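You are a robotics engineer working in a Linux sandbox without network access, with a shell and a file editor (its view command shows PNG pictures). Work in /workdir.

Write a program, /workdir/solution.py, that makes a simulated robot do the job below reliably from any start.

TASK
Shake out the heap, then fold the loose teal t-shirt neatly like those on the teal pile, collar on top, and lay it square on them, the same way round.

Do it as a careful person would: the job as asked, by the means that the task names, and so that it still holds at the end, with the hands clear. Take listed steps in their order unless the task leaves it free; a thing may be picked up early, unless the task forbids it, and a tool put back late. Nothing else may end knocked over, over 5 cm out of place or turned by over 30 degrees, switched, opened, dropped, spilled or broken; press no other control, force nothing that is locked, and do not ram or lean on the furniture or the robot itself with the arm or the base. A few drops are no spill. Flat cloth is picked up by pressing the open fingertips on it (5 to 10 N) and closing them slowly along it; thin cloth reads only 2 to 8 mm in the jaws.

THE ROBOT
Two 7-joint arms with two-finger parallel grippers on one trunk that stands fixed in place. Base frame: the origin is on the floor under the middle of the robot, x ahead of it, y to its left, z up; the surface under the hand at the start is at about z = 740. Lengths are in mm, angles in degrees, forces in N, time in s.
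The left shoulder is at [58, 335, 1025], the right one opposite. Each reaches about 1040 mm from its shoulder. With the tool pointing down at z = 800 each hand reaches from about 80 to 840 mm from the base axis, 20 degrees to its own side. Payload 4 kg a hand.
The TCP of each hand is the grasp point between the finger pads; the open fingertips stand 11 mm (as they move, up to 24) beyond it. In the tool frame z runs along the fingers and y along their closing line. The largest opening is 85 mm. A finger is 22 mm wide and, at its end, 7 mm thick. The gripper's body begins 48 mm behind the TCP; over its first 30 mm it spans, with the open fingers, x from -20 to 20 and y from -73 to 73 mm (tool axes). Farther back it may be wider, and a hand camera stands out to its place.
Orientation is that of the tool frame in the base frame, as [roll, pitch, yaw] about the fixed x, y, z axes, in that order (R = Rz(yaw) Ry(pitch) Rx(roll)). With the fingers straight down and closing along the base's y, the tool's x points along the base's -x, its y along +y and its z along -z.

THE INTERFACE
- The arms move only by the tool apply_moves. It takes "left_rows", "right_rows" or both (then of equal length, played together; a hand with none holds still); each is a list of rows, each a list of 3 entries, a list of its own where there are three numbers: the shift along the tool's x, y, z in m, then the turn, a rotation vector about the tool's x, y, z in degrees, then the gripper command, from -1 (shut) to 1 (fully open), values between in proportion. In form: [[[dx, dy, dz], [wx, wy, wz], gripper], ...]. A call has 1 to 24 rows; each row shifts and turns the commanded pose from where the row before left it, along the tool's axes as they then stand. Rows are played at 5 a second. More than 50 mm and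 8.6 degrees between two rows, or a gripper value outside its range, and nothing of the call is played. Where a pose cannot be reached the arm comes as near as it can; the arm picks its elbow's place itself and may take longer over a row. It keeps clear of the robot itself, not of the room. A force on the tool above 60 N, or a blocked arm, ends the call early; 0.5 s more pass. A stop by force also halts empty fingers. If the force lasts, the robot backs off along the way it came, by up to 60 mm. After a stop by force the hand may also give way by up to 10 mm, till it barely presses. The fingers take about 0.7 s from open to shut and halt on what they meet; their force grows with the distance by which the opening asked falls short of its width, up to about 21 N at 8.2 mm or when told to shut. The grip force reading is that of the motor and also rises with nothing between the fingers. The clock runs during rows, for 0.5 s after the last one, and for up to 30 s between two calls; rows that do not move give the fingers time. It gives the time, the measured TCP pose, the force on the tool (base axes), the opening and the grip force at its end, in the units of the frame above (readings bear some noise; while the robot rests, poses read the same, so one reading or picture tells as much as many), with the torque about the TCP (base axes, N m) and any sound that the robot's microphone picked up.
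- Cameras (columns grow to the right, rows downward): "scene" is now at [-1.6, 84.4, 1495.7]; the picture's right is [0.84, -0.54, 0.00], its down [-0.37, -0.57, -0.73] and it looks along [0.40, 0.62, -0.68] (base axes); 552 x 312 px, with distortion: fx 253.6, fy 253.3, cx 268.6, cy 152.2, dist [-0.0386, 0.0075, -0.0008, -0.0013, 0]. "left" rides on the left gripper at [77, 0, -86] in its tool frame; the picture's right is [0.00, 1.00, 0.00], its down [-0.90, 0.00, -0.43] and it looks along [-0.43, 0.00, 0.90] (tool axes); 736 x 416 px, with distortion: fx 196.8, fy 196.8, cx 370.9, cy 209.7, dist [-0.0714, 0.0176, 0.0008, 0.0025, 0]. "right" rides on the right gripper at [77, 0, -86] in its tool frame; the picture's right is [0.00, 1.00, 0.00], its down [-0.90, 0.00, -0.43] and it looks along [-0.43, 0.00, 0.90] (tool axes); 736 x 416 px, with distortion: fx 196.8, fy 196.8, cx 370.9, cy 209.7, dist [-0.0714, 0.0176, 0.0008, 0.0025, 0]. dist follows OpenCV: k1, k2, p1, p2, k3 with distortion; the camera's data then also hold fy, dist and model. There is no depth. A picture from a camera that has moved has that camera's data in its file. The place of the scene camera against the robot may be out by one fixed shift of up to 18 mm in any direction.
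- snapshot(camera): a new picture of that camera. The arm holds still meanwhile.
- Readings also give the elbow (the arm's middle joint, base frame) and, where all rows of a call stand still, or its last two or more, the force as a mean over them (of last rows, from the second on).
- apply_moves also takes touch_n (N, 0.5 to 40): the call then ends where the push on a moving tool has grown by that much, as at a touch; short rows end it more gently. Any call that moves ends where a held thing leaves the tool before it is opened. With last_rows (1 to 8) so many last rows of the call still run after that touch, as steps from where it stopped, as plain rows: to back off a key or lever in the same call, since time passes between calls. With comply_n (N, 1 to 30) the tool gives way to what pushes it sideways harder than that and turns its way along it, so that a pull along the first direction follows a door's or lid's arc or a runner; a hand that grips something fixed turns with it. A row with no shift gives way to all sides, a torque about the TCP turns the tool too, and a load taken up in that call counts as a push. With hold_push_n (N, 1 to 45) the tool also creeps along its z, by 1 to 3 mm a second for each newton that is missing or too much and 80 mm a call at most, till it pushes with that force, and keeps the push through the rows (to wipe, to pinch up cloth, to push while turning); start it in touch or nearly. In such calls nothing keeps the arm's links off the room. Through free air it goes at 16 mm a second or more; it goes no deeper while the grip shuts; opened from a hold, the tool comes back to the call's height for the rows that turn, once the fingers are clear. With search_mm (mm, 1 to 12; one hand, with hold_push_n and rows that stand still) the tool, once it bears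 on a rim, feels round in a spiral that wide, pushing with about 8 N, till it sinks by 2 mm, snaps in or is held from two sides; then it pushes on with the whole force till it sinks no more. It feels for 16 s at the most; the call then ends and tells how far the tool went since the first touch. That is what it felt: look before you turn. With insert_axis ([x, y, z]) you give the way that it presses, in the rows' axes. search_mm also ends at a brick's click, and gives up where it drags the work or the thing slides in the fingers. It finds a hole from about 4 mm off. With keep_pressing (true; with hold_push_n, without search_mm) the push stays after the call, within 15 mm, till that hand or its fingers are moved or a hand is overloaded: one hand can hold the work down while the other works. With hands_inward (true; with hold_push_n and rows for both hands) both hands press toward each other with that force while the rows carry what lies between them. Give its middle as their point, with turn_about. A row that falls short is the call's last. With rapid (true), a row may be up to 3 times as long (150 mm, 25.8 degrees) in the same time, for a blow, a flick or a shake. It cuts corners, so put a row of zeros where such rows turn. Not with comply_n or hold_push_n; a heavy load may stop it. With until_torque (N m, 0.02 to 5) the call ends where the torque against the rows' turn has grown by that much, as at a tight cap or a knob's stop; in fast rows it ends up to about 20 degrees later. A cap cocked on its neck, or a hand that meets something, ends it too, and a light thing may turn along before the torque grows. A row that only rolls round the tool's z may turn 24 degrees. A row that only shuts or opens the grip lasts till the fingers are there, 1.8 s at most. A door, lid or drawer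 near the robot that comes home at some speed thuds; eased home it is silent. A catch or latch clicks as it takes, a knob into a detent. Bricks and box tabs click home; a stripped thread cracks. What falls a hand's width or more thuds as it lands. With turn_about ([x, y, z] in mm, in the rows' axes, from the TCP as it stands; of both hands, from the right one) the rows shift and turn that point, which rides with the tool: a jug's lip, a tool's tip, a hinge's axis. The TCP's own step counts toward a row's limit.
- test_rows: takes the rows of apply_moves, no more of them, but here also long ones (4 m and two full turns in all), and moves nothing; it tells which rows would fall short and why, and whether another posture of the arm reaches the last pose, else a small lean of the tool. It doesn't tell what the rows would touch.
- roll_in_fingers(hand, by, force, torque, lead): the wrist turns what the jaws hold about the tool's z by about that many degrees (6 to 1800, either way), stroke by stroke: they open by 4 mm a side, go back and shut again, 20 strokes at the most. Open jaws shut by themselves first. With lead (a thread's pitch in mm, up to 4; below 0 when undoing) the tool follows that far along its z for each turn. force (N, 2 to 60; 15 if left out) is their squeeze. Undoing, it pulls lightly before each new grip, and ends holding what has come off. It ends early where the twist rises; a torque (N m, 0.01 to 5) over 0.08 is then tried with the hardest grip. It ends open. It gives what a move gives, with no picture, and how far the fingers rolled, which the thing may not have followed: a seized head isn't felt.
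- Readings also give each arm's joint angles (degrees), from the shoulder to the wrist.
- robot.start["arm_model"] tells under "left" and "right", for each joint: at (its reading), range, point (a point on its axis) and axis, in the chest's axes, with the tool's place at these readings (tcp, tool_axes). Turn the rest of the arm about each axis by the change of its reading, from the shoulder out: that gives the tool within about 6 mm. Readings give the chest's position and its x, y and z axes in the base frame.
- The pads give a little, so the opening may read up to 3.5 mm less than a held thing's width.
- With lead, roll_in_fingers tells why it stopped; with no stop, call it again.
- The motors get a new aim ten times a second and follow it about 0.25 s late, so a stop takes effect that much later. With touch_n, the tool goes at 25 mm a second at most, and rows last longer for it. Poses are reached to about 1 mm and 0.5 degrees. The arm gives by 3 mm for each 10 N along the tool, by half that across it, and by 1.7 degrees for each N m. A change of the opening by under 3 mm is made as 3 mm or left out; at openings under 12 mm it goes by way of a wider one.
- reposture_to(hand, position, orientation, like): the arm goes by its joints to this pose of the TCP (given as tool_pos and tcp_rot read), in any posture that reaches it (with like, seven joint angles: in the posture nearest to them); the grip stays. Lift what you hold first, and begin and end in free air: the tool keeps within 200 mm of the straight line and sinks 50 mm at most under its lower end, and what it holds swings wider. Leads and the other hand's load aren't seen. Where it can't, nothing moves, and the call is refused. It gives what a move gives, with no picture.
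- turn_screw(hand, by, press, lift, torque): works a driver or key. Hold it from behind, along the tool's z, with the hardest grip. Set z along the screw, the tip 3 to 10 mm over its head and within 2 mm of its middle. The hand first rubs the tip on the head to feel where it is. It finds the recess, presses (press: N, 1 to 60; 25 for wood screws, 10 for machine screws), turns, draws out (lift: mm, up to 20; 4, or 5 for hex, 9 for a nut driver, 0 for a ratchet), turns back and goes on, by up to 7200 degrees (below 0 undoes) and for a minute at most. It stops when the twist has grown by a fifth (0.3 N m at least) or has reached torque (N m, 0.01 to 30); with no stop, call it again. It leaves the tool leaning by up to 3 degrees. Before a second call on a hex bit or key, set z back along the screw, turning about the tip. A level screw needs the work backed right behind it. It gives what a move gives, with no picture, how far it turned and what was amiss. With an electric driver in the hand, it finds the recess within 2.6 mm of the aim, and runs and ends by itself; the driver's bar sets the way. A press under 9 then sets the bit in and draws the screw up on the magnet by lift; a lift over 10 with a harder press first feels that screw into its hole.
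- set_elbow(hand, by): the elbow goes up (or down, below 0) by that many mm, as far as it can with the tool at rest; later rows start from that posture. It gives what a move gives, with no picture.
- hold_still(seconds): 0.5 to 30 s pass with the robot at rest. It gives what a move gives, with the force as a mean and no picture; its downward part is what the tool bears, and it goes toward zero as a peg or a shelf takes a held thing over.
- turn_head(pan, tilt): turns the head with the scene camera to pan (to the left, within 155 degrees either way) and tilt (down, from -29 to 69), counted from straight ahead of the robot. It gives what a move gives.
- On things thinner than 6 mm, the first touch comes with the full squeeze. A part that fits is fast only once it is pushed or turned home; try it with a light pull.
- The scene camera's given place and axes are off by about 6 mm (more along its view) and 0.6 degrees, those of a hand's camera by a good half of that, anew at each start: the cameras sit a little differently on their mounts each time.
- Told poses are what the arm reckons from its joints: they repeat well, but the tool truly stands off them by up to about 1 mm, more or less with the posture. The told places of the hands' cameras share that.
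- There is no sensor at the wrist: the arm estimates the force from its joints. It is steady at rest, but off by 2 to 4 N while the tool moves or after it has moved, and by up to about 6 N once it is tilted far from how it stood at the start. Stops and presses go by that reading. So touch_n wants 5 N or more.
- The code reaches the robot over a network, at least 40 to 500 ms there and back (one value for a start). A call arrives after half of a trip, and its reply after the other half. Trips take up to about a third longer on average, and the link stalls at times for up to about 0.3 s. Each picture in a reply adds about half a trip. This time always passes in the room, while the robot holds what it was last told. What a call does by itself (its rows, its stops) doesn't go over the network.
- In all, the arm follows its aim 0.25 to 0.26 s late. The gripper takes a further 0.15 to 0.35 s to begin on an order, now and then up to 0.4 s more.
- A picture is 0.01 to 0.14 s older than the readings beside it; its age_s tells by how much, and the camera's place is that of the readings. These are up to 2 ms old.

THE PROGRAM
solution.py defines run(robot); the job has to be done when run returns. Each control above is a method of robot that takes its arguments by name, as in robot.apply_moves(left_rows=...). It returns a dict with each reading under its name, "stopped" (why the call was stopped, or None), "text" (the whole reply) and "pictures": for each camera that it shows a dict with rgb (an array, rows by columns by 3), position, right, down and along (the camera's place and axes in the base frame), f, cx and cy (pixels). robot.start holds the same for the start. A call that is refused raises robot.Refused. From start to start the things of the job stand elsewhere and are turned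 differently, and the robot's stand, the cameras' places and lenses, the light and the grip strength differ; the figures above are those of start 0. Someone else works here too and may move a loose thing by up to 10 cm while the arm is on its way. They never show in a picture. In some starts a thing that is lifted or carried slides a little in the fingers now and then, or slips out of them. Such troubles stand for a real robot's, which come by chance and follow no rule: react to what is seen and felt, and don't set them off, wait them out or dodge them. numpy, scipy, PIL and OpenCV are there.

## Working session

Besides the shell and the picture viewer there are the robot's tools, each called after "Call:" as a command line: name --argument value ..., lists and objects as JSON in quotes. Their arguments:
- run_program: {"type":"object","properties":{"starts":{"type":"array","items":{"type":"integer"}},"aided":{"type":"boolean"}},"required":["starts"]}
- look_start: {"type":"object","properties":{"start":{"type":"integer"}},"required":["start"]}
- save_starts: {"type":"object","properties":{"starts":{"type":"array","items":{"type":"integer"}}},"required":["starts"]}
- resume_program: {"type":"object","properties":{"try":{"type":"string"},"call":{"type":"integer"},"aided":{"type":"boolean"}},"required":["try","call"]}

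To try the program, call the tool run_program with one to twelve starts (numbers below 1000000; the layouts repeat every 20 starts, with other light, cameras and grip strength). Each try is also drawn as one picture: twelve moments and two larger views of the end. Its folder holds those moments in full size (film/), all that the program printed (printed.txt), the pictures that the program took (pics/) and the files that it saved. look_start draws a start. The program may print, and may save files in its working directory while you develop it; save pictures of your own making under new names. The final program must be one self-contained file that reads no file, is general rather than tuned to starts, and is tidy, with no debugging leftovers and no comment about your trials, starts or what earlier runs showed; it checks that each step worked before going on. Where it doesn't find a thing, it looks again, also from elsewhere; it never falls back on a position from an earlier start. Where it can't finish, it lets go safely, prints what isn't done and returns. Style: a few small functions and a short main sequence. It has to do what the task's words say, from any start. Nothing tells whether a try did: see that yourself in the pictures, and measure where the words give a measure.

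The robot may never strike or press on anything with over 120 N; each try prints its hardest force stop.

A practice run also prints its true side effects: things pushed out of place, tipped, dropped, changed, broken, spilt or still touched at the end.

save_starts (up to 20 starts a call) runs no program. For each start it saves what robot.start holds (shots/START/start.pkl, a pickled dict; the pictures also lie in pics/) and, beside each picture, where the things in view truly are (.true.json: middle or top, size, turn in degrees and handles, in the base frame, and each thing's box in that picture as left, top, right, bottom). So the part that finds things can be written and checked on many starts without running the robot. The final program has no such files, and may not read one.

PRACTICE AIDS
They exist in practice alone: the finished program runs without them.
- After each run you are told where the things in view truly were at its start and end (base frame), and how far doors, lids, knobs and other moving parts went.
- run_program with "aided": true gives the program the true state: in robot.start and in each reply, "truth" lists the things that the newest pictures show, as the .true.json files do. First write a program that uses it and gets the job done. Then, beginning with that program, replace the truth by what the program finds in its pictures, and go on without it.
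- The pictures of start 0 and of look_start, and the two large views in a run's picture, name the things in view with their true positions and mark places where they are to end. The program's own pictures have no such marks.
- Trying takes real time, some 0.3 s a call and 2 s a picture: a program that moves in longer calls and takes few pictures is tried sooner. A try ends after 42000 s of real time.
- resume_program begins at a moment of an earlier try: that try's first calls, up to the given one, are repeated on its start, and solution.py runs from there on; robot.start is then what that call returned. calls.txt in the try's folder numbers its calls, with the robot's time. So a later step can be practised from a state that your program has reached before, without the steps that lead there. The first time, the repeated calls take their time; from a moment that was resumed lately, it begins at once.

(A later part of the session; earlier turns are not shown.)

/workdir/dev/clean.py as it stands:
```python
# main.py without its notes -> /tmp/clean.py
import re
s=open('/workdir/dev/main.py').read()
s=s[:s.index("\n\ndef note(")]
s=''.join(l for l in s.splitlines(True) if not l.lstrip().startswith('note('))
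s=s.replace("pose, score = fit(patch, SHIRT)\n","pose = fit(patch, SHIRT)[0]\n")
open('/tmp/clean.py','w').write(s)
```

```bash
cd /workdir/dev; python clean.py; wc /tmp/clean.py
```

```text
  961  6273 46435 /tmp/clean.py
```

```bash
sed -n 1,480p /tmp/clean.py
```

```text
"""Shakes out a t-shirt, folds it and lays it on the pile of folded ones.

The shirt is lifted, shaken and laid down until it lies flat on its front. Its sides are folded in and its hem up.
The pile is slid into reach of both hands, the shirt is laid on it, turned over, and the pile is slid back.
Lengths are in mm, angles in degrees; a pose is (x, y, angle) on the table.
"""
import cv2
import numpy as np
from numpy.linalg import norm
from scipy.interpolate import CubicHermiteSpline
from scipy.spatial.transform import Rotation

HANDS = ('left', 'right')
SHOULDER = {'left': np.array([58., 335., 1025.]), 'right': np.array([58., -335., 1025.])}
UPPER_ARM, FOREARM, HAND = 421, 314, 325       # HAND: from the wrist to the fingertips
ELBOW_WAY = np.array([-.08, .22, 1])           # the elbows stand up and a little to the left
ROOM = np.array([88] * 9 + [78, 66, 57, 52])   # wanted round the points of an arm's skeleton
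DOWN = Rotation.from_euler('xyz', [180, 0, 180], degrees=True)
TABLE = 740.5
MIDDLE = 192                                   # y of the work spot, which both hands reach
MARGIN = 147                                   # from the pile's middle to where other things may begin
CELL, CORNER = 2.5, np.array([200., -180.])    # grid of the top views


def mirrored(half):
    return np.array(half + [(x, -y) for x, y in half[::-1]], float)


# Outlines of the shirt: x runs from the hem to the collar, y across.
SHIRT = mirrored([(0, 174), (288, 174), (280, 215), (358, 268), (432, 145), (472, 55), (460, 25)])
BODY = mirrored([(0, 125), (30, 156), (288, 160), (348, 235), (428, 135), (468, 55), (458, 25)])
TRUNK, YOKE = mirrored([(0, 174), (220, 174)]), BODY[BODY[:, 0] > 300]
STRIP = mirrored([(0, 100), (450, 104), (472, 55), (460, 25)])
PACKET = mirrored([(-120, 60), (-114, 93), (-20, 104), (90, 103), (104, 85), (113, 55)])
LENGTH, WIDTH, PILE_HEIGHT = 236, 208, 41
COLLAR = 464                                   # mean x of the collar end
HEM_GOAL = 451                                 # x to which the hem is folded up
NIP = 26                                       # how much of an edge a pinch gathers
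LAST_RETRY, LAST_LAY = 600, 800                # times after which no fresh attempt, and no lay, is begun


class Trouble(Exception):
    """A step cannot be done."""


def unit(vector):
    return vector / np.maximum(norm(vector, axis=-1, keepdims=True), 1e-9)


def heading(vector):
    return np.degrees(np.arctan2(vector[1], vector[0]))


def turned(points, angle):
    c, s = np.cos(np.radians(angle)), np.sin(np.radians(angle))
    return np.asarray(points, float) @ np.array([[c, s], [-s, c]])


def placed(points, pose):
    return turned(points, pose[2]) + pose[:2]


def local(points, pose):
    return turned(points - pose[:2], -pose[2])


# ---------------------------------------------------------------- arms

def finger_length(opening):
    """How far the fingertips stand beyond the TCP."""
    return np.sqrt(57.15 ** 2 - (opening / 2 - 5) ** 2) - 33.15


def pointing(leans):
    """The way the fingers point. A lean is a level vector, as long as the tilt in degrees."""
    tilt = np.radians(norm(leans, axis=1, keepdims=True))
    return np.hstack([np.radians(leans) * np.sinc(tilt / np.pi), -np.cos(tilt)])


def level(angles):
    return np.stack([np.cos(np.radians(angles)), np.sin(np.radians(angles))], axis=-1)


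def strain(hand, tip, leans):
    """How awkward it is for an arm to reach a point with each of some leans."""
    wrists = tip - HAND * pointing(leans) - SHOULDER[hand]
    cramped = 340 + max(wrists[:, 2].max(), 0) / 4 - norm(wrists[:, :2], axis=1)
    return (np.radians(norm(leans, axis=1)) ** 2 + (np.maximum(norm(wrists, axis=1) - 665, 0) / 45) ** 2
            + (np.maximum(cramped, 0) / 130) ** 2)


def easy_lean(hand, tip):
    leans = np.arange(-35, 66, .25)[:, None] * unit(tip[:2] - SHOULDER[hand][:2])
    return leans[np.argmin(strain(hand, tip[:3], leans))]


def skeleton(hand, tip, yaws, leans):
    """Points along an arm with its elbow up, and its camera, for each yaw and lean."""
    wrist, palm = tip - HAND * pointing(leans), tip - 110 * pointing(leans)
    out, far = unit(wrist - SHOULDER[hand]), norm(wrist - SHOULDER[hand], axis=1, keepdims=True)
    along = np.minimum((far ** 2 + UPPER_ARM ** 2 - FOREARM ** 2) / (2 * far), UPPER_ARM)
    up = unit(ELBOW_WAY - out * (out @ ELBOW_WAY)[:, None])
    elbow = SHOULDER[hand] + along * out + np.sqrt(UPPER_ARM ** 2 - along ** 2) * up
    camera = palm - np.pad(77 * level(yaws), ((0, 0), (0, 1)))
    return np.stack([*np.linspace(SHOULDER[hand], elbow, 5), *np.linspace(elbow, wrist, 5)[1:],
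                     *np.linspace(wrist, palm, 4)[1:], camera], axis=1)


def postures(choices):
    """Of each hand's (tip, yaws, leans, costs) the yaw and lean that keep the arms apart, and the cost."""
    bones = {hand: skeleton(hand, *choice[:3]) for hand, choice in choices.items()}
    costs = {hand: strain(hand, tip, leans) + cost for hand, (tip, _, leans, cost) in choices.items()}
    picks, crowding = {hand: np.argmin(cost) for hand, cost in costs.items()}, 0
    for softness in (160, 70, 40) if len(choices) == 2 else ():
        for hand, other in (HANDS, HANDS[::-1]):
            gaps = norm(bones[hand][:, :, None] - bones[other][picks[other]], axis=3) - ROOM - ROOM[:, None]
            crowded = (np.minimum(gaps.min((1, 2)), 0) / softness) ** 2
            picks[hand] = np.argmin(costs[hand] + crowded)
            crowding = crowded[picks[hand]]
        if crowding == 0:
            break
    return ({hand: (choices[hand][1][i], choices[hand][2][i]) for hand, i in picks.items()},
            crowding + sum(costs[hand][i] for hand, i in picks.items()))


def spot(hand, xy, height, yaw=-180, opening=0, lean=None):
    """A waypoint: fingertip place, yaw, opening, and lean beyond the easy one."""
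    tip = np.array([*xy, TABLE + height])
    bearing = heading(tip - SHOULDER[hand])
    extra = (0, 0) if lean is None else lean - easy_lean(hand, tip)
    return np.array([*tip, np.clip(yaw, bearing - 340, bearing - 20), opening, *extra])


def shifted(way, xy=(0, 0), up=0, opening=None):
    way = way + [*xy, up, 0, 0, 0, 0]
    way[4] = way[4] if opening is None else opening
    return way


def clear_of(hand, way):
    """A waypoint above another one, and off to the hand's own side."""
    return shifted(way, (0, 70 if hand == 'left' else -70), 125)


def tool_pose(hand, way):
    lean = easy_lean(hand, way) + way[5:]
    turn = (Rotation.from_rotvec([lean[1], -lean[0], 0], degrees=True)
            * Rotation.from_euler('z', way[3], degrees=True) * DOWN)
    return way[:3] - turn.apply([0, 0, finger_length(way[4])]), turn


class Arms:
    """Plays waypoints on both arms and keeps track of the commanded poses."""

    def __init__(self, robot):
        self.robot, self.state = robot, robot.start
        self.aim = {hand: self.measured(hand, -160, 85) for hand in HANDS}

    def measured(self, hand, near_yaw, opening):
        turn = Rotation.from_euler('xyz', self.state[hand + '_tcp_rot'], degrees=True)
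        axis = turn.apply([0, 0, 1.])
        lean = unit(axis[:2]) * np.degrees(np.arccos(np.clip(-axis[2], -1, 1)))
        upright = Rotation.from_rotvec([-lean[1], lean[0], 0], degrees=True) * turn * DOWN.inv()
        yaw = (upright.as_rotvec(degrees=True)[2] - near_yaw + 180) % 360 - 180 + near_yaw
        tip = self.state[hand + '_tool_pos'] + axis * finger_length(opening)
        return np.array([*tip, yaw, opening, *(lean - easy_lean(hand, tip))])

    def holding(self, hands=HANDS, least=0.8):
        return all(self.state[hand + '_grip_width'] > least for hand in hands)

    def may_retry(self):
        return self.state['time'] < LAST_RETRY

    def push(self, hand):
        return self.state[hand + '_wrist_force'][2]

    def tips(self):
        """Where the left and the right fingertips are: x, y and height."""
        return np.array([self.aim[hand][:3] - (0, 0, TABLE) for hand in HANDS])

    def raise_elbows(self):
        """Brings elbows that have drifted to one side back over their arms."""
        for hand in HANDS * 2:
            elbow, tip = self.state[hand + '_elbow'] - SHOULDER[hand], self.aim[hand][:3] - SHOULDER[hand]
            if abs(turned(elbow[:2], -heading(tip))[1]) > 55:
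                self.state = self.robot.set_elbow(hand=hand, by=100)

    def rows(self, hand, start, end, count):
        ways = np.linspace(start, end, count + 1)
        poses = [tool_pose(hand, way) for way in ways]
        return [[(turn.inv().apply(there - here) / 1000).round(6).tolist(),
                 (turn.inv() * next_turn).as_rotvec(degrees=True).round(4).tolist(),
                 float(np.clip(way[4] / 42.5 - 1, -1, 1))]
                for (here, turn), (there, next_turn), way in zip(poses, poses[1:], ways[1:])]

    def plan(self, ways, step, grip_step):
        """The rows that lead through the waypoints, with the aims after each."""
        at, plan = self.aim, []
        limits = np.array([step / 1000, 12 if step > 49 else 8.4])
        for ends in zip(*ways.values()):
            ends = dict(zip(ways, ends))
            count, need = 0, max(1, *(abs(ends[h][4] - at[h][4]) / grip_step for h in ways))
            while need > count:
                count = int(np.ceil(need))
                rows = {h: self.rows(h, at[h], ends[h], count) for h in ways}
                need = count * max((norm(row[:2], axis=1) / limits).max() for h in ways for row in rows[h])
            plan += [{h: (rows[h][i], at[h] + (ends[h] - at[h]) * (i + 1) / count) for h in ways}
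                     for i in range(count)]
            at = ends
        return plan

    def move(self, ways, step=80, grip_step=85, **options):
        """Moves hands together through their waypoints; tells whether nothing stopped them."""
        if step > 49:
            options['rapid'] = True
        plan = self.plan(ways, step, grip_step)
        while plan:
            part, plan = plan[:24], plan[24:]
            self.state = self.robot.apply_moves(**{h + '_rows': [p[h][0] for p in part] for h in ways}, **options)
            for hand in ways:
                aim = part[-1][hand][1]
                now = self.measured(hand, aim[3], aim[4])
                resting = aim[2] < TABLE + 25 and norm(now[:4] - aim[:4]) < 9
                self.aim[hand] = aim if resting and not self.state['stopped'] else now
            if self.state['stopped']:
                return False
        return True

    def reach(self, ways, **options):
        """As move, but tries once more after a stop; tells whether the hands got there."""
        if not self.move(ways, **options):
            self.move({hand: way[-1:] for hand, way in ways.items()}, **options)
        return all(norm(self.aim[hand][:3] - way[-1][:3]) < 12 for hand, way in ways.items())


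# ---------------------------------------------------------------- seeing

def top_view(picture, height):
    """The picture as seen from straight above, on a level plane; rows run along y."""
    x, y = np.meshgrid(np.arange(350) * CELL + CORNER[0], np.arange(560) * CELL + CORNER[1])
    rays = np.dstack([x, y, np.full(x.shape, TABLE + height)]) - picture['position']
    depth = np.maximum(rays @ picture['along'], 1)
    u, v = rays @ picture['right'] / depth, rays @ picture['down'] / depth
    k1, k2, p1, p2, k3 = picture['dist']
    r2 = u * u + v * v
    gain = 1 + r2 * (k1 + r2 * (k2 + r2 * k3))
    cols = (u * gain + 2 * p1 * u * v + p2 * (r2 + 2 * u * u)) * picture['f'] + picture['cx']
    rows = (v * gain + 2 * p2 * u * v + p1 * (r2 + 2 * v * v)) * picture['fy'] + picture['cy']
    return cv2.remap(picture['rgb'], np.float32(cols), np.float32(rows), cv2.INTER_LINEAR)


def disc(radius):
    size = 2 * round(radius / CELL) + 1
    return cv2.getStructuringElement(cv2.MORPH_ELLIPSE, (size, size))


def outlines(mask):
    return cv2.findContours(mask, cv2.RETR_EXTERNAL, cv2.CHAIN_APPROX_NONE)[0]


def points_of(mask):
    return np.argwhere(mask)[:, ::-1] * CELL + CORNER


def main_cluster(mask):
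    """The largest group of marks that lie close together."""
    labels = cv2.connectedComponents(cv2.dilate(mask, disc(10)))[1] * mask
    return labels == np.argmax(np.bincount(labels.ravel(), minlength=2)[1:]) + 1


class Patch:
    """One piece of teal cloth in a top view: its rim, its inside and its print, as points."""

    def __init__(self, contour, printed):
        mask = cv2.drawContours(np.zeros(printed.shape, np.uint8), [contour], 0, 1, -1)
        self.rim = max(outlines(mask), key=len)[:, 0] * CELL + CORNER
        self.inside = points_of(mask)
        self.print = points_of(main_cluster(cv2.erode(mask, disc(8)) & printed))
        self.centre = self.inside.mean(0)
        self.area = len(self.inside) * CELL ** 2
        self.face_up = len(self.print) * CELL ** 2 > 700

    def corner(self, near, outward):
        """The point of the rim around a place that juts out farthest in a direction."""
        away = norm(self.rim - near, axis=1)
        jut = self.rim @ unit(outward) - 0.25 * away
        return self.rim[np.argmax(np.where(away < max(60, away.min() + 15), jut, -np.inf))]

    def inward(self, point):
        return unit(self.inside[norm(self.inside - point, axis=1) < 45].mean(0) - point)

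    def sides(self, pose, x):
        """The least and the greatest y of the rim around an x, in the frame of a pose."""
        rim = local(self.rim, pose)
        away = np.abs(rim[:, 0] - x)
        return np.percentile(rim[away < away.min() + 15, 1], [15, 85])

    def ends(self, pose, way, places):
        """The x of the hem end (way -1) or the collar end (1) at some y, in the frame of a pose."""
        rim = local(self.rim, pose)
        return np.array([rim[np.argmax(way * rim[:, 0] - 10 * np.maximum(np.abs(rim[:, 1] - y) - 5, 0)), 0]
                         for y in places])


def colours(picture, height):
    """The masks of what is teal and of what is light in the top view of a picture."""
    view = top_view(picture, height).astype(np.float32)
    grey = np.median(view[view.min(2) > 30], axis=0)
    red, green, blue = cv2.split(cv2.GaussianBlur(view * (grey.mean() / grey), (0, 0), 0.8))
    cyan = (green + blue) / 2
    teal = cv2.morphologyEx(np.uint8(cyan - red > 0.26 * cyan + 4), cv2.MORPH_OPEN, disc(3))
    return teal, (teal == 0) & (red > (1.7 * np.median(red[teal > 0]) if teal.any() else 255))


def patches(picture, height=3, folded=False, least=-np.inf, most=np.inf):
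    """The teal things between two y. The print of a folded shirt runs to its edge, so its hull is taken."""
    teal, printed = colours(picture, height)
    y = np.arange(len(teal)) * CELL + CORNER[1]
    teal[(y < least) | (y > most)] = 0
    teal = cv2.morphologyEx(teal, cv2.MORPH_CLOSE, disc(8))
    found = [c for c in outlines(teal) if cv2.contourArea(c) * CELL ** 2 > 9000]
    return [Patch(cv2.convexHull(c) if folded else c, printed) for c in found]


def distance_map(outline):
    """Distance from an outline, above zero outside of it, on a grid of 2 mm round the origin."""
    mask = cv2.fillPoly(np.zeros((800, 800), np.uint8), [np.int32(np.round(outline / 2 + 400))], 1)
    return 2 * (cv2.distanceTransform(1 - mask, cv2.DIST_L2, 5) - cv2.distanceTransform(mask, cv2.DIST_L2, 5))


def read_map(grid, points):
    index = np.clip(np.int32(points / 2 + 400.5), 0, 799)
    return grid[index[..., 1], index[..., 0]]


def fit(patch, outline, guess=None):
    """The pose (x, y, angle) at which an outline follows most of a patch's rim, and that share."""
    gaps = distance_map(outline)
    middle = np.argwhere(gaps < 0)[:, ::-1].mean(0) * 2 - 800
    rim = patch.rim[::max(1, len(patch.rim) // 150)]
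    centre, angle = (patch.centre, 0) if guess is None else (placed(middle, guess), guess[2])
    for step, turns in ((16, np.arange(0, 360, 5) if guess is None else np.arange(-15, 16, 5)),
                        (5, np.arange(-6, 7, 1.5)), (1.5, np.arange(-2, 2.1, .5))):
        reward = np.exp(-(gaps / (9 + step)) ** 2) - np.clip(gaps / 60 - .15, 0, .6)
        shifts = np.mgrid[-5:6, -5:6].reshape(2, -1).T * step
        scores = np.array([read_map(reward, turned(rim - centre - shifts[:, None], -angle - turn) + middle).mean(1)
                           for turn in turns])
        i, j = np.unravel_index(np.argmax(scores), scores.shape)
        centre, angle = centre + shifts[j], angle + turns[i]
    return np.array([*(centre - turned(middle, angle)), (angle + 180) % 360 - 180]), scores.max()


def misfit(patch, outline, pose):
    """How far a patch sticks out of an outline, and how far it falls short of it."""
    edge = np.concatenate([np.linspace(a, b, 12) for a, b in zip(outline, np.roll(outline, 1, 0))])
    return (read_map(distance_map(outline), local(patch.rim, pose)).max(),
            read_map(distance_map(local(patch.rim, pose)), edge).max())


def look(arms, over=(480, 230), height=500):
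    """Takes the hands out of the way and a picture from above with the left one."""
    arms.reach({'left': [spot('left', over, height, -180, 85)],
                'right': [spot('right', (520, min(over[1] - 330, -130)), 230, -180, 85)]})
    arms.raise_elbows()
    return arms.robot.snapshot(camera='left')['pictures']['left']


def look_closely(arms, pose, height, least=-np.inf, most=np.inf):
    """The folded thing that lies nearest to a pose, or None."""
    found = patches(look(arms, pose[:2] - (35, 0), 330), height, True, least, most)
    return min(found, key=lambda patch: norm(patch.centre - pose[:2]), default=None)


def pile_pose(patch):
    """The pose of a folded shirt, its angle toward the collar; the print lies by the fold."""
    toward = heading(patch.centre - patch.print.mean(0))
    return fit(patch, PACKET, np.array([*patch.centre, toward]))[0]


def find_pile(arms, near=None, least=-np.inf, height=PILE_HEIGHT - 8):
    """The pose of the teal thing that is most like a folded shirt with its print up, or None."""
    views = [((470, 520), 500), ((420, 680), 450), ((520, 300), 500)]
    for over, above in views if near is None else [(near[:2] - (25, 0), 330)] + views:
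        found = [(p, pile_pose(p)) for p in patches(look(arms, over, above), height, True, least) if p.face_up]
        found = [(sum(misfit(p, PACKET, pose)), pose, p) for p, pose in found]
        error, pose, patch = min(found, key=lambda f: f[0], default=(np.inf, None, None))
        if error < 70:
            return pose
    return None


def find_shirt(arms, pile, height=3):
    """The largest teal thing to the right of the pile, or anywhere while the pile is not known."""
    for over in ((480, 230), (420, 150), (560, 400)):
        found = patches(look(arms, over), height, most=np.inf if pile is None else pile[1] - MARGIN + 12)
        if found:
            return max(found, key=lambda patch: patch.area)
    raise Trouble('the loose shirt is not to be seen')


# ---------------------------------------------------------------- handling cloth

def square_on(edges, yaws):
    """Postures near given yaws in which level fingertips close across each (edge, inward), and their cost."""
    choices = {}
    for hand, (edge, inward), liked in zip(HANDS, edges, yaws):
        yaw, tilt = np.mgrid[-330:-29:5, -44:33:4].reshape(2, -1)
        yaw = yaw + heading(edge - SHOULDER[hand][:2])
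        choices[hand] = (np.array([*(edge + 20 * inward), TABLE]), yaw, tilt[:, None] * level(yaw),
                         2.5 * (level(yaw) @ inward) ** 2 + ((yaw - liked) / 260) ** 2)
    return postures(choices)


def resting(lean):
    """The height of the fingertips' middle when their lower edge lies on the cloth."""
    return 3 + 11 * np.sin(np.radians(norm(lean)))


def nip(hand, edge, inward, yaw, lean, opening, depth, dip):
    """The open and the shut waypoint of a pinch whose inner finger stays at a depth inside of an edge.

    The outer finger does the gathering. With a dip it stands lower, and scoops up many layers."""
    closing, slope = turned([0, 1], yaw), opening / 2 * np.sin(np.radians(dip))
    closing *= closing @ inward
    way = spot(hand, edge + inward * depth - closing * opening / 2, resting(lean) + slope, yaw, opening,
               lean + dip * closing)
    return way, shifted(way, closing * opening / 2, -slope / 2, 0)


def gather(arms, nips, force):
    """Presses the open fingers on the cloth with a force and closes them slowly; tells whether they got there."""
    if not arms.reach({h: [clear_of(h, w), shifted(w, up=70), *[shifted(w, up=30)] * 2] for h, (w, _) in nips.items()}):
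        return False
    idle, ways = {hand: arms.push(hand) for hand in nips}, {}
    arms.move({h: [shifted(w, up=8), w, w] for h, (w, _) in nips.items()}, step=25)
    for hand, (way, shut) in nips.items():
        rise = np.clip((arms.push(hand) - idle[hand] - force) / 3, -8.5, 12)
        ways[hand] = [shifted(way, up=rise, opening=way[4] * .82), *[shifted(shut, up=rise)] * 2]
    arms.reach(ways, step=25, grip_step=way[4] / 4.9)
    return True


def lift_edges(arms, edges, least=0.8):
    """Lifts the pinched edges a little; lets them go again unless each is so thick in the jaws."""
    hands = HANDS[:len(edges)]
    arms.reach({hand: [shifted(arms.aim[hand], up=25)] for hand in hands}, step=26)
    if arms.holding(hands, least):
        return True
    arms.reach({hand: [shifted(arms.aim[hand], up=-11)] for hand in hands}, step=26)
    let_go(arms, hands, -np.mean([inward for _, inward in edges], axis=0))
    return False


def pinch(arms, edges, yaws, opening=42, depth=NIP, dip=0, force=9, least=0.8):
    """Takes the cloth at one or two (edge, inward), the first with the left hand; tells whether they hold it.

    A pinch that comes out too thin is made once more, deeper and harder."""
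    stances = square_on(edges, yaws)[0]
    for deeper, thickness in ((0, least), (13, 0.8)):
        nips = {hand: nip(hand, *edge, *stances[hand], opening + deeper, depth + deeper, dip)
                for hand, edge in zip(HANDS, edges)}
        if gather(arms, nips, force + deeper / 4) and lift_edges(arms, edges, thickness):
            return True
    return False


def pinch_in_turn(arms, edges, depth, least):
    """Scoops up all layers at two edges that lie close together; tells whether the hands hold them.

    The right hand pinches upright and then leans aside. That draws the edge in, so the left one pinches deeper."""
    stance, (yaw, lean) = square_on(edges, (-180, -180))[0].values()
    left = nip('left', *edges[0], *stance, depth + 32, depth + 10, 8)
    right, aside = (nip('right', *edges[1], yaw, lean * share, depth + 22, depth, 8) for share in (.35, 1))
    arms.reach({'left': [shifted(left[0], (0, 110), 170)], 'right': [clear_of('right', right[0])]})
    if not gather(arms, {'right': right}, 25):
        return False
    arms.reach({'right': [shifted(arms.aim['right'], up=8), aside[1]]}, step=25)
    gather(arms, {'left': left}, 20)
    return lift_edges(arms, edges, least)
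```

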